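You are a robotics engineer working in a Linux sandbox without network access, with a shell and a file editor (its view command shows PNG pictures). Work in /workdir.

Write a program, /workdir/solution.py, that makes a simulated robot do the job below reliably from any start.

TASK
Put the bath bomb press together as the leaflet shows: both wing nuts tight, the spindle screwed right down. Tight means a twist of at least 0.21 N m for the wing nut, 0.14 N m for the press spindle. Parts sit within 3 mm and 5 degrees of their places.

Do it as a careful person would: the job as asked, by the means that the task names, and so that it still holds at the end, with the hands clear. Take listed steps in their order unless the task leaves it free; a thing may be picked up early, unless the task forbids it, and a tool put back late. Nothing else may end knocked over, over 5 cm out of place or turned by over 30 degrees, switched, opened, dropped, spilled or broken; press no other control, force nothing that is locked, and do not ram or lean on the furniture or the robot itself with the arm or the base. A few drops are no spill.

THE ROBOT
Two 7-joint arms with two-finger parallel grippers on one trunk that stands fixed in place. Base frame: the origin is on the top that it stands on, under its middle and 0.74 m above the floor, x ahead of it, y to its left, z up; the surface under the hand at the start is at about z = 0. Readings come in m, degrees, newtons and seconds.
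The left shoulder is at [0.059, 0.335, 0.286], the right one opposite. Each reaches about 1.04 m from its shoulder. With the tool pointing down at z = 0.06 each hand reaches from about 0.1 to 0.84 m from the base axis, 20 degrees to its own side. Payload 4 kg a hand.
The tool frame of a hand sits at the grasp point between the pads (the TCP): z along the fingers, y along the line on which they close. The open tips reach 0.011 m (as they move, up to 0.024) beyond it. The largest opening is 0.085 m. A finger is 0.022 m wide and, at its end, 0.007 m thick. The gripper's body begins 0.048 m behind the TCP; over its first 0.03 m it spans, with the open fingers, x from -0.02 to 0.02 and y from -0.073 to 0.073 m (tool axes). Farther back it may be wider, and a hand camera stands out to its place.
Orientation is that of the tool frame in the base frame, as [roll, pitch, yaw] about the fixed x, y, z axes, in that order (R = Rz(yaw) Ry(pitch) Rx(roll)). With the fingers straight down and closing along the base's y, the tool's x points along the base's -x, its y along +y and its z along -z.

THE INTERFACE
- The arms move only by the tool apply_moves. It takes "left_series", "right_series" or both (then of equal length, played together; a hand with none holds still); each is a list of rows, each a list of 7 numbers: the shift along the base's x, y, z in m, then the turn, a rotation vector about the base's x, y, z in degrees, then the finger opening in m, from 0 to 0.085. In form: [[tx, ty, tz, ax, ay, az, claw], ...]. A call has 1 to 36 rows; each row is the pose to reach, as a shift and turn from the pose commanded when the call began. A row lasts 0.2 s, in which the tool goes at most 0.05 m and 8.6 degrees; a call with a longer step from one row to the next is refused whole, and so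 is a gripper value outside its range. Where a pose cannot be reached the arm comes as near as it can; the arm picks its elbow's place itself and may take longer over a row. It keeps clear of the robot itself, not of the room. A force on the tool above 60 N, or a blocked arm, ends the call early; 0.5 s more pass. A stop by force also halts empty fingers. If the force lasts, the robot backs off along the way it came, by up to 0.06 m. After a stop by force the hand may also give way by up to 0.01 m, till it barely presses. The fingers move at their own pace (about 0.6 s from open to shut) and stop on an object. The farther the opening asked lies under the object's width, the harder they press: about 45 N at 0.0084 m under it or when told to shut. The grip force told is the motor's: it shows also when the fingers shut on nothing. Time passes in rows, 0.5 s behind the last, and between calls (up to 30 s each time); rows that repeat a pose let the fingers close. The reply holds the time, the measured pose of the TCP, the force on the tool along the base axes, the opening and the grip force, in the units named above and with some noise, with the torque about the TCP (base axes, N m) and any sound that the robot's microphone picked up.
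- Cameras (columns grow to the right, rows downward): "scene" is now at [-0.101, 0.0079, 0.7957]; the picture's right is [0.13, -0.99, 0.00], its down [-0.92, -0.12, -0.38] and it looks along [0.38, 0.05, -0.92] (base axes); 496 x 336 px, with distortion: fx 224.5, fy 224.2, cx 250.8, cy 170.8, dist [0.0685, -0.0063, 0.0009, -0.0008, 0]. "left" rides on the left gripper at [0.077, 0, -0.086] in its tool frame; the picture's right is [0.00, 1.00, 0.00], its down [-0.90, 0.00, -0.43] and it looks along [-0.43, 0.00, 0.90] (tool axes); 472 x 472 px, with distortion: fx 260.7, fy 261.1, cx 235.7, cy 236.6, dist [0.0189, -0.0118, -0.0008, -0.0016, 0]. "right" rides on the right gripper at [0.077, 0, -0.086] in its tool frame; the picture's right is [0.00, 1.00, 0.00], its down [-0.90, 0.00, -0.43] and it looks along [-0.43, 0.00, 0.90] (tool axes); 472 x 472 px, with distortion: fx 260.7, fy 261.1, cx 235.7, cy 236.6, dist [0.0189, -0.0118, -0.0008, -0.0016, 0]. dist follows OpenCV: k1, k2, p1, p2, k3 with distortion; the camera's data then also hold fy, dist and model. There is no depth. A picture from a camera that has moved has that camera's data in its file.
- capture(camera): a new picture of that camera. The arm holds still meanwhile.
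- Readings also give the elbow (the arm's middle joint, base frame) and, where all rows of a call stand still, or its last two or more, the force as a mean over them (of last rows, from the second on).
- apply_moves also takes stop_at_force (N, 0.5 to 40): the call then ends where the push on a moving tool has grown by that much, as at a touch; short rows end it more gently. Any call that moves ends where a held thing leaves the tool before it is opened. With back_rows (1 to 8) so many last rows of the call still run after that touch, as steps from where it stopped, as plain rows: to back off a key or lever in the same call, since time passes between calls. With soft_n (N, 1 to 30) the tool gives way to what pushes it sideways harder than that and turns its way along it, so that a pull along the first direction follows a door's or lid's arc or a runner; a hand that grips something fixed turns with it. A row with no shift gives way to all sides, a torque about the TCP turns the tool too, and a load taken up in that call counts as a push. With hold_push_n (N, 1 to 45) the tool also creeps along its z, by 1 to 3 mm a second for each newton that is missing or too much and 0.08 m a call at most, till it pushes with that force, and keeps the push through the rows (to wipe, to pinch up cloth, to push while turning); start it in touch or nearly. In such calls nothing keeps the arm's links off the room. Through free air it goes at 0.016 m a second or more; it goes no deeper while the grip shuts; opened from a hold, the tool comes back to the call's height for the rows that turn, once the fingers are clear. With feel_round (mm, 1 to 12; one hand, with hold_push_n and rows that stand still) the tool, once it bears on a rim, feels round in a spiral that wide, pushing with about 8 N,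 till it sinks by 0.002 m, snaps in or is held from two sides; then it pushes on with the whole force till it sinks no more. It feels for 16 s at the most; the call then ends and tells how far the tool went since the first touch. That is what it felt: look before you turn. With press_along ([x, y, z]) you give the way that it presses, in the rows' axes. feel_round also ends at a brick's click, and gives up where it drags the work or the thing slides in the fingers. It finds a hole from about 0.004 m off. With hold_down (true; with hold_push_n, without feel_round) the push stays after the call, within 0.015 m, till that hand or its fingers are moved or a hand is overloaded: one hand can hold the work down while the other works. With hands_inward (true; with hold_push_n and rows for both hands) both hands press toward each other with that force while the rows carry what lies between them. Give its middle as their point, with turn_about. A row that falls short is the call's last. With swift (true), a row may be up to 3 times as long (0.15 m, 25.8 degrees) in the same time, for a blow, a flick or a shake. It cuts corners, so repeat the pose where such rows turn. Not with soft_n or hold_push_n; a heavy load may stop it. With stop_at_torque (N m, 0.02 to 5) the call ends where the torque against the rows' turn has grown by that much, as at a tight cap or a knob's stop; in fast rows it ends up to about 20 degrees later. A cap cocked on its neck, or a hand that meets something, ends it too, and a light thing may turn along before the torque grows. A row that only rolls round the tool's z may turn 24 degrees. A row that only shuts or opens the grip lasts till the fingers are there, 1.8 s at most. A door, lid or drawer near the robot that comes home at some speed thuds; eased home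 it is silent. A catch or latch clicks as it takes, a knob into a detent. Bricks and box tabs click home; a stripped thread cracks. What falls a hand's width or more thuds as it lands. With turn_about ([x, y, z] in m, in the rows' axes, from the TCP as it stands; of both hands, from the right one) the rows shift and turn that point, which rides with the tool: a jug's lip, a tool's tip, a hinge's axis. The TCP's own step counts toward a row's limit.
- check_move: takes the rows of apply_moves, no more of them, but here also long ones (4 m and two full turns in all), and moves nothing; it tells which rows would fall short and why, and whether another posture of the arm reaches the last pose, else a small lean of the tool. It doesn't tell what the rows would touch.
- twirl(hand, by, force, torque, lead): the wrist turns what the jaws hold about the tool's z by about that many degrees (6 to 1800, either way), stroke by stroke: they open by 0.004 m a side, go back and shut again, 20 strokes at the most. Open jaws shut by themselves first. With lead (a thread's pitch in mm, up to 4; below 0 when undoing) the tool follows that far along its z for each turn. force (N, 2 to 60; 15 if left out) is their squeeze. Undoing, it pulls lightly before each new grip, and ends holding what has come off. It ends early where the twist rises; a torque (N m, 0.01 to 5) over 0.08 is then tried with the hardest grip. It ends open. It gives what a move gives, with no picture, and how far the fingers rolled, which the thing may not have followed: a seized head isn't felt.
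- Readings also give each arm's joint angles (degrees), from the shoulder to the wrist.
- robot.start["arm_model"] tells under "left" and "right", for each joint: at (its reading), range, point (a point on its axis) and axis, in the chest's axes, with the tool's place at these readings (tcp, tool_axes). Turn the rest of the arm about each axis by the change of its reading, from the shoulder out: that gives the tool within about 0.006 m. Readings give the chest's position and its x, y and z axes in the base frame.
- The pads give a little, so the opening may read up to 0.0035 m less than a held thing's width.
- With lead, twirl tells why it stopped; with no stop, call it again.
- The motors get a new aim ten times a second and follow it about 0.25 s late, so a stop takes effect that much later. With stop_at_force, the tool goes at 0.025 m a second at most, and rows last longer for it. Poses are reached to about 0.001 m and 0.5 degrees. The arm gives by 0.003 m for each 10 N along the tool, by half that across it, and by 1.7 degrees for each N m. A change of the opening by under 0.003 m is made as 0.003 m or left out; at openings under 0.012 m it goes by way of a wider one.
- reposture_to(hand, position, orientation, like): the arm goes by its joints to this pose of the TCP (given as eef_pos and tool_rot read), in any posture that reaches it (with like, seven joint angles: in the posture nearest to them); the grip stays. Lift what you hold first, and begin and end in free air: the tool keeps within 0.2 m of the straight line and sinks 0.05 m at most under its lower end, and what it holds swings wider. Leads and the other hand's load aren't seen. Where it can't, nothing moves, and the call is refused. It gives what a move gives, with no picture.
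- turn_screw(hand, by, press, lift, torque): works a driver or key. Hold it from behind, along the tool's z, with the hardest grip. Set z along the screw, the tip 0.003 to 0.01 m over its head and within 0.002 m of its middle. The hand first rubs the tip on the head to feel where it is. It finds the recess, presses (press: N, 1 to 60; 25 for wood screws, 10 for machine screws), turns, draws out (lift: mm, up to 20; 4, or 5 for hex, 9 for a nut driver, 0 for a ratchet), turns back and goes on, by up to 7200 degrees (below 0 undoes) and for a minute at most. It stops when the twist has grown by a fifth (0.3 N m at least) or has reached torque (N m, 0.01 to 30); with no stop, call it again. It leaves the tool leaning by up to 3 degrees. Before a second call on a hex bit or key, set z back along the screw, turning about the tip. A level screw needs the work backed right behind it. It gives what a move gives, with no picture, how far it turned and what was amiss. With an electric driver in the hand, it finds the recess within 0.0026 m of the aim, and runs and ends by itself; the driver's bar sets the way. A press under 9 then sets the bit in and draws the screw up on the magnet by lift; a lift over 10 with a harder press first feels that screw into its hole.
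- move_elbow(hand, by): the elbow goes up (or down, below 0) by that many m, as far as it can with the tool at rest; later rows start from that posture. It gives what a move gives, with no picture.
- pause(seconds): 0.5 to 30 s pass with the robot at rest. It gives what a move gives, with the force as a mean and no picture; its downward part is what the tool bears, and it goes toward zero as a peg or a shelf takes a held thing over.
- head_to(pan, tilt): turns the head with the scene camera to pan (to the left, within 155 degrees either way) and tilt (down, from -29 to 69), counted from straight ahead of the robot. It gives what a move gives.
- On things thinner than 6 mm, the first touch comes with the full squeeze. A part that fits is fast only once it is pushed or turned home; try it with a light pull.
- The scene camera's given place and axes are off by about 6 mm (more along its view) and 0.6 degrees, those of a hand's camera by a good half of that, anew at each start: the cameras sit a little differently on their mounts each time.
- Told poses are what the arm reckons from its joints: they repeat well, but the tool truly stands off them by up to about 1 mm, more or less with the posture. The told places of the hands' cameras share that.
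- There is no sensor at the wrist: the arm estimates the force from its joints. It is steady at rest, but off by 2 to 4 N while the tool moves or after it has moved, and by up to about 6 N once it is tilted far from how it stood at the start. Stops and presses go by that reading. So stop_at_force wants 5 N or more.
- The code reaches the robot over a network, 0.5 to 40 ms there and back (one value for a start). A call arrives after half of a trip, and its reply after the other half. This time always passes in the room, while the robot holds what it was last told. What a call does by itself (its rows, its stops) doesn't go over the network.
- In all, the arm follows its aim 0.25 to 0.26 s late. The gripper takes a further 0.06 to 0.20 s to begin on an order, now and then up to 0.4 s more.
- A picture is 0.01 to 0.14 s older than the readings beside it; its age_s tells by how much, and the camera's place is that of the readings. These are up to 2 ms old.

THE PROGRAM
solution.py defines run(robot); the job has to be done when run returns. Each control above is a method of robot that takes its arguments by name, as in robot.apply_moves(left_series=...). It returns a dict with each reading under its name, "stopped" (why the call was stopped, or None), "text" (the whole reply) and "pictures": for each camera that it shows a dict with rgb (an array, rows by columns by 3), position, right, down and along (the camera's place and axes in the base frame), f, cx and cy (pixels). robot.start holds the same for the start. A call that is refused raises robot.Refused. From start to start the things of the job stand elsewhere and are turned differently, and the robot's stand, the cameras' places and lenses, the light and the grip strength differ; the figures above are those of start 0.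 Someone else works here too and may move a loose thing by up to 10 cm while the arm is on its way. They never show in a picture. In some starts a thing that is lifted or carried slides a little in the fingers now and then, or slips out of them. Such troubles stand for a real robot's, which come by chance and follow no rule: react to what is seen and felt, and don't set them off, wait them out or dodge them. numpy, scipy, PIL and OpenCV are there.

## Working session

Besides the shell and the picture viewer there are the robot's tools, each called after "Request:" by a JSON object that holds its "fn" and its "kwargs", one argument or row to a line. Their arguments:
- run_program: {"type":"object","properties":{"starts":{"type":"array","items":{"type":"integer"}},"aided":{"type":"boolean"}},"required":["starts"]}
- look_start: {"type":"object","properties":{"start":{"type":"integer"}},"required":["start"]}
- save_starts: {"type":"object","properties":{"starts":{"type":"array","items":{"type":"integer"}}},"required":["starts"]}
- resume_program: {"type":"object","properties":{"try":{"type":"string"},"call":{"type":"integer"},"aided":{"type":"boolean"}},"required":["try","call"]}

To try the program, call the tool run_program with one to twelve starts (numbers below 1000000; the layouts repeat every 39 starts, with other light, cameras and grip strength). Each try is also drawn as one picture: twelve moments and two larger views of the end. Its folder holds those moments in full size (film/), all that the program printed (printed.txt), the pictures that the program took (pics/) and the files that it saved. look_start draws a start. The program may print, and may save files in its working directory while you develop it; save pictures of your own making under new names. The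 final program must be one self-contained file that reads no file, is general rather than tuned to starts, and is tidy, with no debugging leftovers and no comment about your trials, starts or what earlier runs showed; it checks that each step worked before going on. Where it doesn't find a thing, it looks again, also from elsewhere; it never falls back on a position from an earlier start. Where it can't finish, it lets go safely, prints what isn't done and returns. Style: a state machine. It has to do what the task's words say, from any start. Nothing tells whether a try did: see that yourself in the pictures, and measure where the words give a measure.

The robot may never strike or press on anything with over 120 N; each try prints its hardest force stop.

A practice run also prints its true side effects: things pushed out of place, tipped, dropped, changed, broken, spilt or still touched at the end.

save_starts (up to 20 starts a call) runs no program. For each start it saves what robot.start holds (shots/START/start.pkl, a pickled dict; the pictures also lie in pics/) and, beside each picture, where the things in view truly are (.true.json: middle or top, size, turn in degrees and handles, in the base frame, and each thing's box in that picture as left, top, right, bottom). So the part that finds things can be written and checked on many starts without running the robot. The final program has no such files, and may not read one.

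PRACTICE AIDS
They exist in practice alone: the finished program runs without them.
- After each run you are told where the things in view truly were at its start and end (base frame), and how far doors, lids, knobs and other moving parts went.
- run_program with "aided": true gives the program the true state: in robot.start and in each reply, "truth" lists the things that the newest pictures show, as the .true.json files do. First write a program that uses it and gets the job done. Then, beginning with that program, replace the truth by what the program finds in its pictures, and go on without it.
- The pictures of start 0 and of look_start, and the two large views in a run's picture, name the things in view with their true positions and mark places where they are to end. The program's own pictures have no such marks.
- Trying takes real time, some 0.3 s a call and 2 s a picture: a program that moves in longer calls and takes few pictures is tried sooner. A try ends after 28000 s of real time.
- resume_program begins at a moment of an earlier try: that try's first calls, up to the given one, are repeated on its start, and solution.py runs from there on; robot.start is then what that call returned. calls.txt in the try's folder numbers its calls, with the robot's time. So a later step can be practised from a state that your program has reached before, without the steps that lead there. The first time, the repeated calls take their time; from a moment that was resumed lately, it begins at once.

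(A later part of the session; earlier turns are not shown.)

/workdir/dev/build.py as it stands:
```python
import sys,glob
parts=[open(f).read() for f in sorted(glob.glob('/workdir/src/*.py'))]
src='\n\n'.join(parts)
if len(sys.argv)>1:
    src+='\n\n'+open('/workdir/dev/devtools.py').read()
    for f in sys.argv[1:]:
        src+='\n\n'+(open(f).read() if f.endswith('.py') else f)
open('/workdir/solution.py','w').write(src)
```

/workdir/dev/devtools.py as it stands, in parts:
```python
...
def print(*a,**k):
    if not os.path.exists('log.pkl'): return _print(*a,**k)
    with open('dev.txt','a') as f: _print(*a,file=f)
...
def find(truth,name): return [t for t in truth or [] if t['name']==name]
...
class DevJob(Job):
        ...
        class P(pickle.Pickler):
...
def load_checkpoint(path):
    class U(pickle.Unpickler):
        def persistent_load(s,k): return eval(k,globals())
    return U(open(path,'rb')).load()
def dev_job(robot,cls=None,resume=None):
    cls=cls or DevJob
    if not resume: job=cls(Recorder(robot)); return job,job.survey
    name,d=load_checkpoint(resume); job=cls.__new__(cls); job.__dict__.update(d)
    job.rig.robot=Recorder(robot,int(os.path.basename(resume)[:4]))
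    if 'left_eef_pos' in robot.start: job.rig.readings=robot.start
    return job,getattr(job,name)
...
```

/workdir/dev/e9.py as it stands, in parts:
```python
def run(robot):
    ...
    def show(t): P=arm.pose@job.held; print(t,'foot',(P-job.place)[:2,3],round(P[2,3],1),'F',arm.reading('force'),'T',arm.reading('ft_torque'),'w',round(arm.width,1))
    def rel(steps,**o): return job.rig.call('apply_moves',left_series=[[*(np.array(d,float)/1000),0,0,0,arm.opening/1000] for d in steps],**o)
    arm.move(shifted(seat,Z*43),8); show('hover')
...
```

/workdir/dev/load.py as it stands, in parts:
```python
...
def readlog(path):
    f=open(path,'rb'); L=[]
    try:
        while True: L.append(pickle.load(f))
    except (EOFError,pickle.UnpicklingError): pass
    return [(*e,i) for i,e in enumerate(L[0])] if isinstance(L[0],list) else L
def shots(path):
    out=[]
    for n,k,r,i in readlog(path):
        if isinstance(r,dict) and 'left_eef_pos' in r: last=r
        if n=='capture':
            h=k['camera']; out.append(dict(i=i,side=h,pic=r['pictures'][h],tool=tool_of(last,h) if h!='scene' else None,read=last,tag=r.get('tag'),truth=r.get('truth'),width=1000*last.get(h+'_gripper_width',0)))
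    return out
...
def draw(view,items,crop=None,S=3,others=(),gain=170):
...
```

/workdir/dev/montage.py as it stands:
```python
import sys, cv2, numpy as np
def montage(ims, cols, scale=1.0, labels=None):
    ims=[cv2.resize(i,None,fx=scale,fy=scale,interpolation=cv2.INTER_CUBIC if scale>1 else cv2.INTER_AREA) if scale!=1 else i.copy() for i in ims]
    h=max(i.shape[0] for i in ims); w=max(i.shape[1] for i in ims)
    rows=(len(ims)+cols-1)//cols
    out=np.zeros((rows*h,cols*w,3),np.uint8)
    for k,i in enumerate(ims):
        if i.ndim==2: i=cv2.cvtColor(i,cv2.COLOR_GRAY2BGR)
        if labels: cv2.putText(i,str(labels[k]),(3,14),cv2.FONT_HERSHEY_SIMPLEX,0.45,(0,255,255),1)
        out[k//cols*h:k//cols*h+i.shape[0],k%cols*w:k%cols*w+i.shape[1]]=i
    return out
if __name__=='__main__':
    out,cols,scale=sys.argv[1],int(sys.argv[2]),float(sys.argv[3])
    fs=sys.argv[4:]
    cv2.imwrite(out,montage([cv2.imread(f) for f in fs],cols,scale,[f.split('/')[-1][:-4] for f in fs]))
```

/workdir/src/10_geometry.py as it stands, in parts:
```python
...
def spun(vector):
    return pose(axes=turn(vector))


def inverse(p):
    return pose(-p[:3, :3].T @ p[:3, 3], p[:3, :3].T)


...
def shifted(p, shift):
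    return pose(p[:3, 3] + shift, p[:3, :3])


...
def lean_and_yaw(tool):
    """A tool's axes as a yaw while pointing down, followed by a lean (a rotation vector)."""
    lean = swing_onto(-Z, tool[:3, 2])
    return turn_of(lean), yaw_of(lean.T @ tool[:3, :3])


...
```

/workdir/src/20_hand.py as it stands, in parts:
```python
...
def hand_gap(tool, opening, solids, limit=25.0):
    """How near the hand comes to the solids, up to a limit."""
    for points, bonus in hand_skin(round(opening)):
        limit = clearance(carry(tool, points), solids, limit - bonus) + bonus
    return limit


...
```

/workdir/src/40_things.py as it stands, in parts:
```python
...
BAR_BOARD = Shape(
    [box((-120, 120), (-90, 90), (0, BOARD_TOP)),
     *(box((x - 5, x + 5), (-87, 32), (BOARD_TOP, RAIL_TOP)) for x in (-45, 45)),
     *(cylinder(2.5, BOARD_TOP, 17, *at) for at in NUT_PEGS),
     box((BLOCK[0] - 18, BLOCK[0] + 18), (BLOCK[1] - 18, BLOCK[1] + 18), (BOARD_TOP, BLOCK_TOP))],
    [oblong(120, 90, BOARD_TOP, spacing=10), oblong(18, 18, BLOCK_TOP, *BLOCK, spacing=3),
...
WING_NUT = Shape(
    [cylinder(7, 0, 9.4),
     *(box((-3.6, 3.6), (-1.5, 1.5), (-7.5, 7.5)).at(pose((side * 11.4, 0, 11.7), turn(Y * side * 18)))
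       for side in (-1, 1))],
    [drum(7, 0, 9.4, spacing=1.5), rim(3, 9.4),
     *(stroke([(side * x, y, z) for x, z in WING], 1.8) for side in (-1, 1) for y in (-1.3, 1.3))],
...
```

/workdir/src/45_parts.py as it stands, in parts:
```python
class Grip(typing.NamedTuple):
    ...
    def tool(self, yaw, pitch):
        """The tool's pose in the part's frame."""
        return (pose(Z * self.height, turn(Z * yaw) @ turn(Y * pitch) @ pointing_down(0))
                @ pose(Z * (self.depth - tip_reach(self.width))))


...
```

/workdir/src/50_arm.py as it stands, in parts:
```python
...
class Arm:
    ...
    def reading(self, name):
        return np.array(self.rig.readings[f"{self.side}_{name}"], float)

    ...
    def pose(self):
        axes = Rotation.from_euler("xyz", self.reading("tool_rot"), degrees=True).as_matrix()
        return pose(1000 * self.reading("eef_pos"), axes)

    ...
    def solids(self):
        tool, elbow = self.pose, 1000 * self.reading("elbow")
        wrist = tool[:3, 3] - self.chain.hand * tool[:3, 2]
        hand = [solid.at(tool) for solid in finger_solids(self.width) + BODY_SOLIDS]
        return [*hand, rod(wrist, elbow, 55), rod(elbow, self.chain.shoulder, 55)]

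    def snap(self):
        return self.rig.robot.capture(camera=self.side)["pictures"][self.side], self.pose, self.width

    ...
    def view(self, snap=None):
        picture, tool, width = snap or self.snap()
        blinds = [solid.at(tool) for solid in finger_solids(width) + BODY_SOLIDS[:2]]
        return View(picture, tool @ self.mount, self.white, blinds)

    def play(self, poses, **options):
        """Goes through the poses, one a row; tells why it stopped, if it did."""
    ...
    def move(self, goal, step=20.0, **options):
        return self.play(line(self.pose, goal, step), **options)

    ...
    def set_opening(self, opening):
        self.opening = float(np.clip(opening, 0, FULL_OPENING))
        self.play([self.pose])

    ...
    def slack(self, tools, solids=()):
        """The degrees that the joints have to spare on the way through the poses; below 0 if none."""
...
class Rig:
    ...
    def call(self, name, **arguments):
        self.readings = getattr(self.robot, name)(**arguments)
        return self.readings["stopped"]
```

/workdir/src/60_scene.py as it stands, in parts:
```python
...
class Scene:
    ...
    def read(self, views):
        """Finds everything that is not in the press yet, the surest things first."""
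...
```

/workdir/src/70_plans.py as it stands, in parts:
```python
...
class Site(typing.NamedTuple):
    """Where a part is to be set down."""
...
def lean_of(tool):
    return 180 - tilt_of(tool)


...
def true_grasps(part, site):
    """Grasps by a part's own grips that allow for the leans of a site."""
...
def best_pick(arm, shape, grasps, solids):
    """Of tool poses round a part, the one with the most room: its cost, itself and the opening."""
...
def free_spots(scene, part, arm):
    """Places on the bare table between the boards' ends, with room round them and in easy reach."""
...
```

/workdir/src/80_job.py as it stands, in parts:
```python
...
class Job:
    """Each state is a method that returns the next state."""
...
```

```bash
cd /workdir; cat runs/016_start16/dev.txt
```

```text
start 320 t 406.5 foot [-0.58 -0.76] 166.8 yaw 1 F [ 0.  -0.3  1.5] T [ 0.14  0.31 -0.02] w 14.0 q7 -54.1
   nut 0.54 [324.91 -61.1  166.9 ] -177 [([0.325, -0.061, 0.178], 2.0, 3, [0.167, 0.189])]
turned 322 t 409.7 foot [ 1.36 -0.31] 164.2 yaw -179 F [ 0.9 -1.1 -1.8] T [ 0.02  0.74 -0.02] w 14.0 q7 80.2
   nut 0.4 [327.05 -59.95 164.76] 1 [([0.325, -0.06, 0.172], -178.0, 0, [0.162, 0.181])]
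regrip 326 t 414.7 foot [-1.13 -0.  ] 163.7 yaw 1 F [ 1.4  1.4 -0.1] T [0.2  0.71 0.  ] w 14.0 q7 -25.0
turned 327 t 417.4 foot [ 0.51 -0.35] 163.4 yaw -180 F [-4.3  1.4 -2.4] T [ 0.31  0.65 -0.02] w 12.8 q7 80.4
   nut 0.27 [326.24 -60.46 165.16] -1 [([0.325, -0.06, 0.171], 21.0, 0, [0.162, 0.181])]
regrip 331 t 423.4 foot [-1.44 -0.07] 163.5 yaw 1 F [-1.3  0.9 -0.1] T [ 0.15  0.24 -0.21] w 13.2 q7 -24.2
turned 332 t 426.1 foot [ 1.14 -0.29] 162.9 yaw -179 F [-1.6  4.6 -2.6] T [ 0.1   0.36 -0.15] w 12.8 q7 80.7
   nut 0.3 [326.69 -60.48 164.65] -1 [([0.325, -0.06, 0.171], -158.0, 0, [0.161, 0.181])]
regrip 336 t 431.9 foot [-0.53 -0.13] 162.7 yaw 1 F [ 0.9  0.2 -0.6] T [ 0.18  0.46 -0.1 ] w 12.8 q7 -23.6
turned 337 t 434.6 foot [ 0.76 -0.09] 162.3 yaw -180 F [-4.5  0.5 -0.8] T [ 0.01  0.64 -0.12] w 12.8 q7 81.5
   nut 0.29 [326.43 -60.27 163.76] 1 [([0.325, -0.06, 0.17], 21.0, 0, [0.161, 0.18])]
regrip 341 t 440.5 foot [-0.95 -0.28] 162.1 yaw 1 F [1.3 1.7 1.4] T [ 0.28  0.54 -0.06] w 13.2 q7 -23.4
turned 342 t 443.2 foot [ 1.05 -0.44] 161.6 yaw -180 F [-2.2 -0.4 -1.3] T [ 0.27  0.74 -0.11] w 12.8 q7 81.9
   nut 0.31 [326.56 -60.48 159.96] -1 [([0.325, -0.06, 0.17], -158.0, 0, [0.16, 0.18])]
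regrip 346 t 448.8 foot [-1.72 -0.28] 161.5 yaw 1 F [2.7 1.7 0. ] T [ 0.02  0.8  -0.19] w 12.8 q7 -22.9
turned 347 t 451.4 foot [ 1.05 -0.34] 161.0 yaw -180 F [-1.6  1.7  0.6] T [ 0.14  0.36 -0.11] w 12.8 q7 81.9
   nut 0.33 [326.73 -60.41 161.71] 3 [([0.325, -0.06, 0.169], 22.0, 0, [0.16, 0.179])]
regrip 351 t 456.6 foot [-1.73 -0.35] 160.8 yaw 1 F [ 0.5  2.3 -1.5] T [ 0.05  0.29 -0.17] w 12.8 q7 -23.4
turned 352 t 459.3 foot [ 0.95 -0.36] 160.2 yaw -180 F [-0.8 -0.9  0.3] T [-0.01  0.4  -0.13] w 12.8 q7 81.9
   nut 0.31 [326.4  -60.35 159.19] 0 [([0.325, -0.06, 0.169], -158.0, 0, [0.159, 0.179])]
regrip 356 t 464.4 foot [-1.22 -0.1 ] 160.0 yaw 1 F [0.8 1.8 1.9] T [0.14 0.45 0.05] w 12.8 q7 -22.8
turned 357 t 467.1 foot [ 0.85 -0.3 ] 159.5 yaw -180 F [-3.5  0.4 -2.3] T [ 0.02  0.54 -0.16] w 12.8 q7 81.7
   nut 0.41 [326.13 -60.49 156.66] 3 [([0.325, -0.06, 0.168], 22.0, 0, [0.159, 0.178])]
regrip 361 t 472.3 foot [-1.22 -0.33] 159.5 yaw 1 F [ 1.8  3.  -0.7] T [ 0.03  0.66 -0.08] w 12.8 q7 -22.6
```

```bash
cd /workdir; tail -2 runs/016_start16/calls.txt; head -2 runs/016_start16/calls.txt; cat > dev/e11.py <<'E'
def tools(robot,n):
    import glob
    job,state=dev_job(robot,resume=glob.glob('/workdir/runs/015_start16/cp/*_8_screw.pkl')[0]); job.rig.robot.n=n
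    r=job.rig.robot; arm=job.arm; rd=lambda:job.rig.readings
    def show(t): P=arm.pose@job.held; print(t,r.n,'t',rd()['time_s'],'z',round(P[2,3],1),'yaw',round(lean_and_yaw(arm.pose)[1],1),'F',arm.reading('force'),'T',arm.reading('ft_torque'),'w',round(arm.width,1),arm.reading('grasp_force'),rd()['text'][rd()['text'].find('head pan')+28:][:200].replace('\n',' '))
    def look():
        arm.snap(); T=[t for t in find(r.truth,'wing nut') if t['centre'][2]>.1]+find(r.truth,'press base')
        print('   nut',[(t['centre'],t['yaw'],t['tilt'],t['foot_top_z']) for t in T])
    def spin(by,dz,**o):
        A=arm.pose; n=math.ceil(abs(by)/23)
        return arm.play([shifted(A@spun(Z*by*k/n),Z*dz*k/n) for k in range(1,n+1)],**o)
    return job,arm,show,look,spin
def run(robot):
    job,arm,show,look,spin=tools(robot,361)
    arm.set_opening(44); arm.move(pose((*job.place[:2,3],arm.pose[2,3]-1),arm.pose[:3,:3])); arm.set_opening(4)
    for k in range(4):
        s=spin(180,-0.5,stop_at_torque=0.25); show('turned')
        if s: break
        arm.set_opening(44); look(); spin(-180,0); arm.set_opening(4); show('regrip')
    for k in range(3):
        for j in range(12):
            spin(15,0); show('step')
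            if abs(arm.reading('ft_torque')[2])>.45: look(); return
        arm.set_opening(44); look(); spin(-180,0); arm.set_opening(4); show('regrip')
E
python3 dev/build.py dev/e11.py
```

```text
360 471.2 s apply_moves
361 472.3 s apply_moves
1 0.9 s apply_moves
2 1.0 s check_move
```

Request:
{"fn": "resume_program", "kwargs": {
  "try": "runs/016_start16",
  "call": 361,
  "aided": true
}}

```text
start 16: the program ran to its end; ended at 535 s after 62 calls; force stops 0; side effects: press nut0 is still touched; picture: runs/017_start16/film.png
truly, at the start (base frame, m): press base middle [0.271, -0.017, 0.085], turned -39.0 degrees; riser ring middle [0.209, 0.16, 0.015], turned -88.0 degrees; lower die middle [0.207, 0.35, 0.027], turned 173.0 degrees; mould sleeve middle [0.341, 0.174, 0.039], turned 40.0 degrees; upper die middle [0.206, 0.24, 0.032], turned -88.0 degrees; press platen middle [0.192, -0.313, 0.024], turned -87.0 degrees; cross bar middle [0.257, -0.31, 0.029], turned -87.0 degrees; return spring middle [0.299, 0.243, 0.059], turned -88.0 degrees; return spring middle [0.296, 0.318, 0.059], turned -88.0 degrees; press spindle middle [0.345, -0.35, 0.021], turned 69.0 degrees; wing nut middle [0.31, -0.221, 0.017], turned -87.0 degrees; wing nut middle [0.314, -0.286, 0.017], turned -87.0 degrees; leaflet middle [0.532, -0.063, 0.133], turned -91.0 degrees; bar and nut board middle [0.252, -0.31, 0.021], turned -87.0 degrees
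truly, at the end (base frame, m): press base middle [0.271, -0.017, 0.085], turned -39.0 degrees; riser ring middle [0.27, -0.017, 0.023], turned -87.0 degrees; mould sleeve middle [0.27, -0.016, 0.061], turned 44.0 degrees; upper die middle [0.27, -0.015, 0.092], turned -94.0 degrees; press platen middle [0.271, -0.017, 0.122], turned -39.0 degrees; cross bar middle [0.271, -0.017, 0.151], turned -39.0 degrees; return spring middle [0.216, 0.027, 0.067], turned -84.0 degrees; return spring middle [0.326, -0.06, 0.067], turned -94.0 degrees; press spindle middle [0.345, -0.35, 0.021], turned 69.0 degrees; wing nut middle [0.325, -0.06, 0.166], turned 141.0 degrees; wing nut middle [0.314, -0.286, 0.017], turned -87.0 degrees; leaflet middle [0.532, -0.063, 0.133], turned -91.0 degrees; bar and nut board middle [0.252, -0.31, 0.021], turned -87.0 degrees; die and spring board middle [0.254, 0.241, 0.018], turned -88.0 degrees
```

```bash
cd /workdir; cat runs/017_start16/dev.txt
```

```text
turned 365 t 478.1 z 158.5 yaw -179.4 F [ 3.4 -0.8  0.1] T [ 0.08  0.48 -0.16] w 13.2 16.2 
   nut [([0.325, -0.06, 0.168], -158.0, 0, [0.158, 0.178]), ([0.271, -0.017, 0.085], -39.0, 0, [0.0, 0.169])]
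regrip 369 t 483.1 z 158.3 yaw 0.5 F [ 1.  -1.2 -1.8] T [ 0.38  0.55 -0.09] w 13.2 19.3 
turned 370 t 486.4 z 157.8 yaw -179.6 F [ 3.4  1.1 -1.1] T [ 0.    0.32 -0.05] w 13.2 19.8 
   nut [([0.325, -0.06, 0.167], 22.0, 0, [0.158, 0.177]), ([0.271, -0.017, 0.085], -39.0, 0, [0.0, 0.169])]
regrip 374 t 491.3 z 157.6 yaw 0.6 F [ 1.3 -1.9  0.4] T [ 0.48  0.37 -0.18] w 13.2 15.7 
    stop 375 stopped in row 4 (left hand): the torque grew by the amount asked; the commanded pose is now the measured one
turned 375 t 493.4 z 157.0 yaw -65.5 F [0.7 0.8 0.1] T [ 0.1   0.24 -0.07] w 13.2 15.6  stopped in row 4 (left hand): the torque grew by the amount asked; the commanded pose is now the measured one
step 376 t 494.1 z 157.0 yaw -80.5 F [ 0.9 -0.7  0.9] T [ 0.26  0.27 -0.01] w 13.2 16.0 
step 377 t 494.8 z 156.9 yaw -95.3 F [ 2.1  0.  -1. ] T [0.11 0.22 0.01] w 13.2 15.9 
step 378 t 495.5 z 157.1 yaw -110.1 F [ 3.3 -0.2 -0.2] T [-0.06  0.3   0.04] w 13.2 15.6 
step 379 t 496.2 z 157.0 yaw -125.3 F [ 2.2 -0.5  0.1] T [-0.05  0.07 -0.01] w 13.2 15.9 
step 380 t 497.1 z 157.1 yaw -140.3 F [ 3.6 -2.5  1.2] T [-0.03  0.25 -0.09] w 13.2 16.5 
step 381 t 497.8 z 157.1 yaw -155.4 F [ 5.4 -2.2  0.5] T [-0.08  0.69 -0.1 ] w 13.2 15.5 
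step 382 t 498.5 z 157.1 yaw -170.3 F [ 5.7 -4.9 -1.5] T [ 0.44  0.64 -0.16] w 13.2 15.8 
step 383 t 499.2 z 157.1 yaw 174.8 F [ 4.3 -2.5 -1.5] T [-0.13  0.45 -0.04] w 12.8 15.8 
step 384 t 500.0 z 157.1 yaw 159.9 F [ 4.5 -1.1  0.6] T [-0.32  0.42 -0.13] w 13.2 15.6 
step 385 t 500.7 z 157.3 yaw 144.8 F [ 4.7 -5.1 -1. ] T [ 0.12  0.57 -0.1 ] w 12.8 16.2 
step 386 t 501.4 z 157.3 yaw 129.7 F [ 2.3 -6.9  0.3] T [ 0.23  0.22 -0.13] w 13.2 15.5 
step 387 t 502.1 z 157.3 yaw 114.9 F [ 2.5 -6.6  0.4] T [0.18 0.33 0.  ] w 13.2 15.8 
   nut [([0.325, -0.06, 0.167], 137.0, 0, [0.157, 0.176]), ([0.271, -0.017, 0.085], -39.0, 0, [0.0, 0.169])]
regrip 391 t 507.6 z 157.3 yaw -65.1 F [ 3.  -0.1 -1.3] T [-0.2   0.49  0.01] w 13.2 20.1 
step 392 t 508.3 z 157.2 yaw -80.1 F [ 1.6 -4.3 -0.3] T [ 0.2   0.27 -0.16] w 13.2 19.2 
step 393 t 509.0 z 157.2 yaw -95.1 F [ 2.5 -2.9 -1.3] T [ 0.06  0.51 -0.18] w 13.2 19.6 
step 394 t 509.7 z 157.1 yaw -110.0 F [ 1.5 -4.  -2.2] T [-0.01  0.3   0.02] w 13.2 19.7 
step 395 t 510.4 z 157.0 yaw -125.1 F [ 2.  -1.6  0.2] T [-0.24  0.41 -0.02] w 13.2 19.5 
step 396 t 511.1 z 157.0 yaw -140.2 F [ 3.  -4.1 -0.4] T [ 0.02  0.43 -0.21] w 12.8 19.7 
step 397 t 511.8 z 157.0 yaw -155.3 F [ 2.8 -3.4 -0.2] T [ 0.16  0.32 -0.16] w 12.8 19.6 
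step 398 t 512.5 z 157.0 yaw -170.4 F [ 1.9 -2.8  1.6] T [-0.01  0.3  -0.11] w 12.8 19.3 
step 399 t 513.2 z 156.9 yaw 175.0 F [ 0.3 -4.8 -0.5] T [ 0.14  0.19 -0.1 ] w 12.8 19.4 
step 400 t 514.0 z 156.9 yaw 159.7 F [ 1.7 -4.9  0.5] T [ 0.24  0.46 -0.13] w 12.8 19.7 
step 401 t 514.7 z 156.9 yaw 144.7 F [ 0.4 -5.3  0.7] T [ 0.14  0.42 -0.17] w 12.8 19.3 
step 402 t 515.6 z 156.9 yaw 129.9 F [ 2.8 -5.3 -1.1] T [-0.14  0.54 -0.23] w 12.8 19.8 
step 403 t 516.3 z 157.0 yaw 114.8 F [ 2.  -7.   0.7] T [ 0.2   0.33 -0.21] w 12.8 19.2 
   nut [([0.326, -0.06, 0.166], -43.0, 0, [0.156, 0.176]), ([0.271, -0.017, 0.085], -39.0, 0, [0.0, 0.169])]
regrip 407 t 521.4 z 157.2 yaw -65.1 F [0.7 0.7 0.4] T [-0.08  0.42 -0.28] w 13.2 15.6 
step 408 t 522.1 z 157.2 yaw -80.3 F [ 0.3 -2.1 -0.1] T [ 0.19  0.23 -0.14] w 12.8 16.0 
step 409 t 522.8 z 157.0 yaw -95.4 F [ 0.3 -1.2 -2. ] T [-0.08  0.21 -0.06] w 12.8 15.4 
step 410 t 523.5 z 156.9 yaw -110.0 F [ 1.6 -1.  -0.8] T [-0.08  0.56 -0.08] w 12.8 15.9 
step 411 t 524.2 z 156.9 yaw -125.2 F [ 0.8 -2.  -1.2] T [-0.03  0.42 -0.1 ] w 12.8 16.0 
step 412 t 524.9 z 156.9 yaw -140.3 F [ 0.9 -1.9 -0.2] T [-0.23  0.23 -0.22] w 12.8 15.6 
step 413 t 525.6 z 156.9 yaw -155.0 F [ 2.4 -3.4  1.2] T [ 0.2   0.58 -0.2 ] w 12.8 15.4 
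step 414 t 526.3 z 156.9 yaw -170.2 F [ 2.8 -1.2  0.4] T [-0.35  0.59 -0.21] w 12.8 16.0 
step 415 t 527.1 z 156.8 yaw 174.8 F [ 0.9 -2.3 -0.4] T [-0.25  0.26 -0.11] w 12.8 15.3 
step 416 t 527.8 z 156.8 yaw 159.7 F [ 1.6 -3.1 -0.4] T [-0.1   0.4   0.06] w 13.2 15.6 
step 417 t 528.6 z 156.7 yaw 145.1 F [ 2.2 -4.8  0.3] T [0.11 0.64 0.01] w 13.2 16.0 
step 418 t 529.3 z 156.8 yaw 130.5 F [-0.5 -2.7  0.9] T [-0.18  0.12  0.05] w 13.6 16.3 
step 419 t 530.0 z 156.8 yaw 115.6 F [-0.5 -4.   0.7] T [0.01 0.11 0.37] w 14.4 17.0 
   nut [([0.326, -0.06, 0.166], 141.0, 0, [0.156, 0.175]), ([0.271, -0.017, 0.085], -39.0, 0, [0.0, 0.169])]
regrip 423 t 534.9 z 157.1 yaw -64.6 F [-2.7 -3.9 -1.4] T [0.4  0.32 0.39] w 14.0 17.8 
```

```bash
cd /workdir; python3 - <<'E'
exec(open('/workdir/dev/load.py').read())
for n,k,r,i in readlog('/workdir/runs/017_start16/log.pkl')[-7:]: print(i,n,r.get('left_ft_torque'),r.get('left_gripper_width'))
s=open('dev/e11.py').read().split('def run')[0]
open('dev/e11.py','w').write(s)
E
cat > dev/e12.py <<'E'
def run(robot):
    job,arm,show,look,spin=tools(robot,423)
    for j in range(9):
        spin(8,0); show('step')
        if j%3==2: look()
    arm.set_opening(44); show('open'); look()
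    arm.set_opening(0); show('shut'); look()
    arm.set_opening(44); 
    for tq in (.3,):
        job.rig.call('twirl',hand='left',by=360,lead=1,torque=tq); show('twirl'); print(job.rig.readings['text'][-600:]); look()
E
python3 dev/build.py dev/e11.py dev/e12.py
```

```text
417 apply_moves [0.11, 0.64, 0.01] 0.0132
418 apply_moves [-0.18, 0.12, 0.05] 0.0136
419 apply_moves [0.01, 0.11, 0.37] 0.0144
420 apply_moves [-0.08, 0.13, -0.13] 0.0444
421 capture None None
422 apply_moves [0.22, 0.38, -0.04] 0.0444
423 apply_moves [0.4, 0.32, 0.39] 0.014
```

Request:
{"fn": "resume_program", "kwargs": {
  "try": "runs/017_start16",
  "call": 423,
  "aided": true
}}

```text
start 16: the program ran to its end; ended at 577 s after 19 calls; force stops 0; side effects: none; picture: runs/018_start16/film.png
truly, at the start (base frame, m): press base middle [0.271, -0.017, 0.085], turned -39.0 degrees; riser ring middle [0.209, 0.16, 0.015], turned -88.0 degrees; lower die middle [0.207, 0.35, 0.027], turned 173.0 degrees; mould sleeve middle [0.341, 0.174, 0.039], turned 40.0 degrees; upper die middle [0.206, 0.24, 0.032], turned -88.0 degrees; press platen middle [0.192, -0.313, 0.024], turned -87.0 degrees; cross bar middle [0.257, -0.31, 0.029], turned -87.0 degrees; return spring middle [0.299, 0.243, 0.059], turned -88.0 degrees; return spring middle [0.296, 0.318, 0.059], turned -88.0 degrees; press spindle middle [0.345, -0.35, 0.021], turned 69.0 degrees; wing nut middle [0.31, -0.221, 0.017], turned -87.0 degrees; wing nut middle [0.314, -0.286, 0.017], turned -87.0 degrees; leaflet middle [0.532, -0.063, 0.133], turned -91.0 degrees; bar and nut board middle [0.252, -0.31, 0.021], turned -87.0 degrees
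truly, at the end (base frame, m): press base middle [0.271, -0.017, 0.085], turned -39.0 degrees; riser ring middle [0.271, -0.017, 0.023], turned -87.0 degrees; mould sleeve middle [0.27, -0.016, 0.061], turned 44.0 degrees; upper die middle [0.27, -0.015, 0.092], turned -94.0 degrees; press platen middle [0.271, -0.017, 0.122], turned -39.0 degrees; cross bar middle [0.271, -0.017, 0.151], turned -39.0 degrees; return spring middle [0.216, 0.027, 0.067], turned -84.0 degrees; return spring middle [0.326, -0.06, 0.067], turned -94.0 degrees; press spindle middle [0.345, -0.35, 0.021], turned 69.0 degrees; wing nut middle [0.325, -0.06, 0.166], turned 104.0 degrees; wing nut middle [0.314, -0.286, 0.017], turned -87.0 degrees; leaflet middle [0.532, -0.063, 0.133], turned -91.0 degrees; bar and nut board middle [0.252, -0.31, 0.021], turned -87.0 degrees; die and spring board middle [0.254, 0.241, 0.018], turned -88.0 degrees
```

```bash
cd /workdir; cat runs/018_start16/dev.txt
```

```text
step 424 t 535.6 z 156.8 yaw -72.1 F [-1.7 -2.6 -0.7] T [0.11 0.38 0.53] w 14.8 18.7 
step 425 t 536.3 z 156.9 yaw -80.0 F [-1.8  0.7  0.7] T [-0.31  0.64  0.53] w 15.6 19.8 
step 426 t 537.0 z 156.8 yaw -87.9 F [-1.5 -2.4 -0.1] T [0.08 0.7  0.59] w 16.8 20.5 
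   nut [([0.325, -0.06, 0.166], 123.0, 0, [0.156, 0.175]), ([0.271, -0.017, 0.085], -39.0, 0, [0.0, 0.169])]
step 428 t 537.7 z 157.1 yaw -95.5 F [ 2.4 -3.4  0. ] T [0.01 0.69 0.82] w 18.8 21.1 
step 429 t 538.4 z 156.9 yaw -103.4 F [-1.5 -3.6 -0.6] T [0.   0.35 0.95] w 20.4 20.8 
step 430 t 539.1 z 156.8 yaw -111.4 F [-1.5 -2.6 -1.7] T [0.02 0.19 0.8 ] w 22.0 21.4 
   nut [([0.325, -0.06, 0.166], 108.0, 0, [0.156, 0.175]), ([0.271, -0.017, 0.085], -39.0, 0, [0.0, 0.169])]
step 432 t 539.9 z 156.6 yaw -120.3 F [-0.7  3.  -1.6] T [0.06 0.21 0.55] w 23.2 21.1 
step 433 t 540.6 z 156.1 yaw -128.5 F [ 0.6  2.5 -0.6] T [0.2  0.21 0.44] w 25.2 21.2 
step 434 t 541.3 z 156.2 yaw -136.7 F [2.3 9.3 0.9] T [0.34 0.38 0.09] w 21.6 20.5 
   nut [([0.325, -0.061, 0.166], 104.0, 0, [0.156, 0.176]), ([0.271, -0.017, 0.085], -39.0, 0, [0.0, 0.17])]
open 436 t 543.2 z 155.6 yaw -136.5 F [ 0.3 -2.2  0.7] T [ 0.3   0.39 -0.1 ] w 43.6 0.1 
   nut [([0.325, -0.06, 0.166], 104.0, 0, [0.156, 0.175]), ([0.271, -0.017, 0.085], -39.0, 0, [0.0, 0.169])]
shut 438 t 544.8 z 155.5 yaw -136.3 F [-0.3 -1.9  0.7] T [ 0.24  0.28 -0.04] w 21.6 20.9 
   nut [([0.325, -0.06, 0.166], 104.0, 0, [0.156, 0.175]), ([0.271, -0.017, 0.085], -39.0, 0, [0.0, 0.169])]
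    stop 441 it turns too hard, or the strokes slip, at about 0.20 N m
twirl 441 t 577.1 z 155.1 yaw -129.8 F [ 2.7 -1.3  1.7] T [ 0.13  0.73 -0.08] w 52.8 0.1  fingers rolled: 97.0 strokes: 4 stopped: it turns too hard, or the strokes slip, at about 0.20 N m
2, 88.5]
left_elbow: [0.1242, 0.134, 0.653]
right_eef_pos: [0.3001, -0.5404, 0.33]
right_tool_rot: [179.6, 0.0, -49.8]
right_force: [0.9, -0.5, 0.4]
right_mean force: [0.86, -0.54, 0.4]
right_ft_torque: [-0.09, 0.1, 0.05]
right_gripper_width: 0.028
right_grasp_force: 0.1
right_joint angles: [11.1, 0.6, 53.6, 101.9, -0.1, 77.8, -7.3]
right_elbow: [0.0708, -0.336, 0.7069]
chest position: [0.0, -0.0, 0.2857]
chest axes: [[1.0, 0.0, 0.0], [0.0, 1.0, 0.0], [0.0, 0.0, 1.0]]
head pan, tilt: [11.2, 68.4]
fingers rolled: 97.0
strokes: 4
stopped: it turns too hard, or the strokes slip, at about 0.20 N m
   nut [([0.325, -0.06, 0.166], 104.0, 0, [0.156, 0.175]), ([0.271, -0.017, 0.085], -39.0, 0, [0.0, 0.169])]
```

```bash
cd /workdir; python3 - <<'E'
exec(open('/workdir/dev/load.py').read())
for run in ('015_start5','015_start0'):
  L=readlog(f'/workdir/runs/{run}/log.pkl')
  for n,k,r,i in L[-6:]:
    if n=='apply_moves': print(i,len(k['left_series']),np.array(k['left_series'][-1])*[1e3,1e3,1e3,1,1,1,1e3],r['left_eef_pos'],r['left_tool_rot'],r['left_force'],r['left_gripper_width'],r['left_grasp_force'],r['text'][r['text'].find('head pan')+28:][:150], list(r['pictures']))
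  print((np.array(L[-1][1]['left_series'])*[1e3,1e3,1e3,1,1,1,1e3])[:16,[0,1,2,5]].round().T)
E
ls runs/015_start5/film runs/015_start5/fits | tail -30 | tr '\n' ' '
```

```text
210 3 [ -2.81   1.72 -30.57  -0.15  -0.06   0.07  36.  ] [0.2993, 0.4039, 0.1629] [-180.0, -6.1, 150.6] [1.4, -0.3, -1.0] 0.0355 0.1  []
211 9 [ -3.82   2.18 -44.43  -0.11  -0.2    0.06  36.  ] [0.2956, 0.4065, 0.1184] [-179.7, -5.7, 150.5] [-1.2, -0.5, -0.3] 0.0355 0.1  []
212 1 [ 0.  0.  0.  0.  0.  0. 10.] [0.2955, 0.4065, 0.1183] [-179.7, -5.7, 150.5] [-1.1, -0.6, 0.0] 0.0196 27.3  []
213 8 [ 0.  0. 36.  0.  0.  0. 10.] [0.2952, 0.4061, 0.1542] [-179.6, -5.8, 150.5] [-0.3, 0.7, -1.6] 0.0196 27.5  []
215 36 [ -99.45 -253.47  155.81   -4.37   -5.36 -269.14   10.  ] [0.2743, 0.3518, 0.1882] [-175.3, -1.1, 92.8] [-1.4, 1.4, -1.7] 0.0096 0.1 
stopped in row 8 (left hand): the held thing left the tool; the commanded pose is now the measured one []
[[  -3.   -6.   -8.  -11.  -14.  -17.  -19.  -22.  -25.  -28.  -30.  -33.  -36.  -39.  -41.  -44.]
 [  -7.  -14.  -21.  -28.  -35.  -42.  -49.  -56.  -63.  -70.  -77.  -84.  -92.  -99. -106. -113.]
 [   4.    9.   13.   17.   22.   26.   30.   35.   39.   43.   48.   52.   56.   61.   65.   69.]
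 [  -7.  -15.  -22.  -30.  -37.  -45.  -52.  -59.  -67.  -74.  -82.  -89.  -97. -104. -112. -119.]]
240 1 [-0.22  0.27  0.68 -0.25 -0.29  0.12 36.  ] [0.3684, 0.4416, 0.1181] [-179.0, -1.0, -92.9] [0.0, -0.3, 0.9] 0.0365 0.0  []
241 1 [-0.02  0.17 -0.82  0.18  0.29  0.12 36.  ] [0.3684, 0.4417, 0.1173] [-179.6, -0.6, -92.8] [-0.1, 0.4, 0.8] 0.0365 0.1  []
242 1 [ 0.  0.  0.  0.  0.  0. 10.] [0.3685, 0.4417, 0.1173] [-179.5, -0.6, -92.8] [0.0, 0.4, 0.8] 0.0197 36.5  []
243 8 [ 0.  0. 36.  0.  0.  0. 10.] [0.3682, 0.4419, 0.1533] [-179.6, -0.6, -92.9] [0.8, -1.5, -0.2] 0.0197 36.0  []
245 14 [ -37.03 -316.88  163.45    0.3     1.03   57.34   10.  ] [0.3311, 0.1248, 0.3166] [179.8, -0.2, -35.4] [0.1, 0.1, 0.1] 0.0105 0.1 heard: thud
stopped in row 14 (left hand): the held thing left the tool; the commanded pose is now the measured one []
[[  -3.   -5.   -8.  -11.  -14.  -16.  -19.  -22.  -25.  -27.  -30.  -33.  -36.  -37.]
 [ -23.  -47.  -70.  -94. -117. -141. -164. -188. -211. -235. -258. -282. -305. -317.]
 [  12.   24.   36.   48.   61.   73.   85.   97.  109.  121.  133.  145.  157.  163.]
 [   4.    8.   13.   17.   21.   25.   30.   34.   38.   42.   47.   51.   55.   57.]]
0044_seen.jpg 0057_held.jpg 0071_seen.jpg 0074_seen.jpg 0084_base.jpg 0084_held.jpg 0095_base.jpg 0095_seen.jpg 0103_seen.jpg 0106_seen.jpg 0116_base.jpg 0116_held.jpg 0130_base.jpg 0130_seen.jpg 0136_seen.jpg 0139_seen.jpg 0153_base.jpg 0153_guide.jpg 0153_held.jpg 0169_base.jpg 0169_seen.jpg 0175_seen.jpg 0178_seen.jpg 0190_base.jpg 0190_guide.jpg 0190_held.jpg 0200_base.jpg 0200_seen.jpg 0206_seen.jpg 0209_seen.jpg 
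```

```bash
cd /workdir; python3 - <<'E'
exec(open('/workdir/dev/load.py').read())
n,d=load_checkpoint('/workdir/runs/015_start1/cp/0327_8_grasp.pkl'); job=Job.__new__(Job); job.__dict__.update(d)
p=job.plan; print(job.part.pose.round(2)); print((inverse(job.part.pose)@p.tool).round(2)); print(p.tool[:3,3], p.opening, p.site.tilt)
S={s['i']:s for s in shots('/workdir/runs/015_start1/log.pkl')}
arm=p.arm
ims=[]
for i in list(S)[-3:]:
    v=arm.view((S[i]['pic'],S[i]['tool'],S[i]['width']))
    ims.append(draw(v,[(WING_NUT,job.part.pose),(BAR_BOARD,job.scene.bar_board.pose)][:1],crop=200,S=2))
cv2.imwrite('/tmp/m.png',np.hstack(ims))
for a in job.rig.arms:
  sp=free_spots(job.scene,job.part,a); print(a.side,sp)
  sites=[Site(pose(s),tilt=28.5) for s in sp]
  for g in true_grasps(job.part,sites[0]):
    c,t,o=best_pick(a,WING_NUT,g,job.scene.solids(job.part))
    if a.side=='right': print(a.side,g.width,round(lean_of(g.tools[0])),round(c,1), [round(hand_gap(t,g.width+5,job.scene.solids(job.part)),1) for t in g.tools],[round(a.slack([t])) for t in g.tools])
E
```

```text
[[  -0.86    0.26    0.44  336.38]
 [   0.42   -0.11    0.9  -183.59]
 [   0.28    0.96   -0.02    6.14]
 [   0.      0.      0.      1.  ]]
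[[-0.42  0.86 -0.28 22.61]
 [ 0.11 -0.26 -0.96 19.12]
 [-0.9  -0.44  0.02 23.85]
 [ 0.    0.    0.    1.  ]]
[ 332.36 -154.62   30.43] 24.4874194852592 180
left [array([360.  ,  -8.93,   0.  ]), array([ 380.  , -128.93,    0.  ]), array([340.  ,  91.07,   0.  ])]
right [array([ 480.  , -288.93,    0.  ]), array([ 480.  , -368.93,    0.  ]), array([ 380.  , -428.93,    0.  ])]
right 33 1 inf [-2.4] [6]
right 33 9 inf [-3.8] [17]
right 33 16 inf [-5.0] [27]
right 33 24 inf [-6.1] [34]
right 33 31 inf [-6.9] [41]
right 33 39 inf [-7.6] [46]
right 33 46 inf [-8.1] [37]
right 33 54 inf [-22.1] [28]
right 33 61 inf [-39.6] [19]
right 33 61 inf [-13.9] [-1]
right 33 54 inf [-8.4] [-1]
right 33 46 inf [-8.1] [-1]
right 33 39 inf [-7.6] [0]
right 33 31 inf [-6.9] [1]
right 33 24 inf [-6.1] [2]
right 33 16 inf [-5.0] [3]
right 33 9 inf [-3.8] [5]
right 33 1 inf [-2.4] [6]
```

View /tmp/m.png

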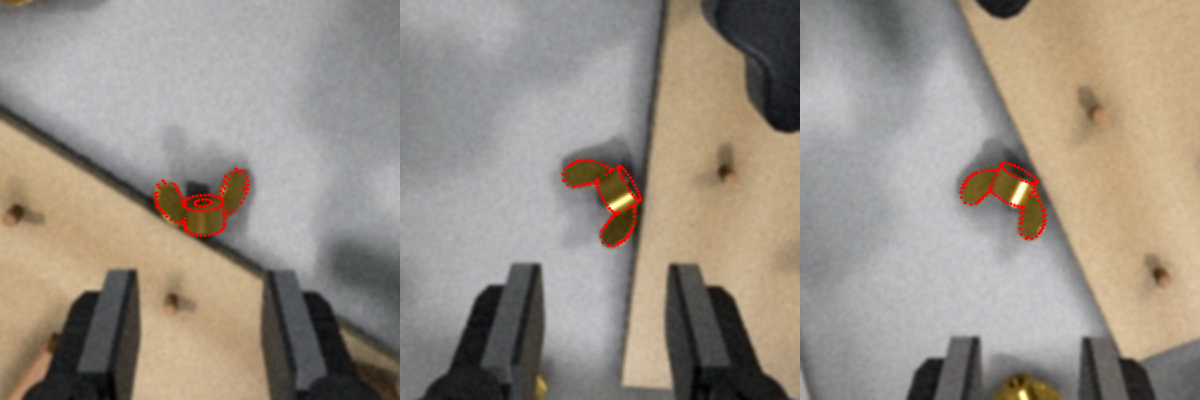

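```bash
cd /workdir; (OMP_NUM_THREADS=1 python3 dev/tplan.py $(seq 0 2 38) > /tmp/o0 2>&1 &  OMP_NUM_THREADS=1 python3 dev/tplan.py $(seq 1 2 37) > /tmp/o1 2>&1; wait); cat /tmp/o0 /tmp/o1 | sort -n | sed 's/wing :/W/g; s/spind:/S/g'
```

```text
0: riser:r9/0 lower:l11/8 Wr20/0* Wr19/0* Sr26/37* 2s
1: sprin:l9/8 cross:l12/15 Wr20/0* Wr11/0** Wr25/0* 4s
2: riser:r11/11 ? Wl24/0* Sr24/30* 3s
3: lower:l10/8 Wl26/0* Wl20/0* Sr26/23* 7s
4: Wr28/0* Wr22/0* Sr25/30* 2s
5: riser:r23/22* upper:l15/15 sprin:l9/0 Wl20/0* Sl26/30* 5s
6: Wr26/0* Wl24/0* Sl24/37* 4s
7: Wr21/0* Wr11/12** Wl26/11* Sl25/30* 3s
8: Wr23/0* Sr25/45* 3s
9: lower:r11/16 Wr21/0* Wr22/0* Sr25/45* 3s
10: riser:l19/37* ? sleev:r10/8 sprin:l14/15 Wl24/0* Sl17/31* 7s
11: upper:l11/36 Wl24/0* Sr25/45* 3s
12: Wl25/2* Wr21/0* Sr25/30* 3s
13: lower:l12/8 sleev:l11/8 sprin:l13/15 Wr21/0* Wl20/0* Sl23/30* 4s
14: sleev:l14/15 Wr21/0* Wr27/8* Sl24/37* 5s
15: lower:l12/13 Wr20/0* 3s
16: Sr26/45* 2s
17: lower:l12/8 upper:l11/15 sprin:l10/8 Wr12/0** Wl25/3* Wr19/0* Sr26/30* 7s
18: sprin:l9/0 Wl26/18* Wr19/0* Sr22/13* 6s
19: lower:r12/8 plate:l13/0 Wr28/6* Wr21/0* Sl23/45* 4s
20: lower:r12/8 Wr20/0* Wr24/0* Sr24/30* 4s
21: Wr9/0** Wr31/3* Sr25/30* 5s
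22: Wl25/2* Wr24/0* Sr30/30* 5s
23: lower:r19/8 Wr30/37* Sr27/23* 4s
24: lower:l10/8 Wr19/0* Wr27/0* Sr26/30* 3s
25: upper:l10/15 Wl20/0* Wr20/0* Sr25/15* 7s
26: riser:r12/10 upper:r13/15 sprin:l10/8 Wl26/3* Wl20/0* Sr25/15* 7s
27: ? Wr24/0* Wl23/0* Sl26/30* 5s
28: Wr20/0* Wl36/15* 2s
29: ? ? sprin:l9/0 Wl24/3* Sr22/23* 3s
30: riser:r10/8* Wr20/0* Wr25/0* 6s
31: upper:l13/27 Wl22/0* Sr23/23* 4s
32: upper:l11/15 Wr20/0* Wr28/0* Sl25/30* 4s
33: Wr26/4* Wl26/2* Sr27/27* 6s
34: lower:l10/8 upper:l7/22 Wr25/0* Wr21/0* Sr23/30* 3s
35: upper:l11/15 Wr26/0* Sl18/38* 3s
36: Wr24/0* Wl24/0* Sl22/27* 4s
37: upper:r9/8 Wl20/0* Wl20/0* Sl26/15* 4s
38: lower:l10/8 Wl22/0* Wr22/0* Sr26/37* 3s
```

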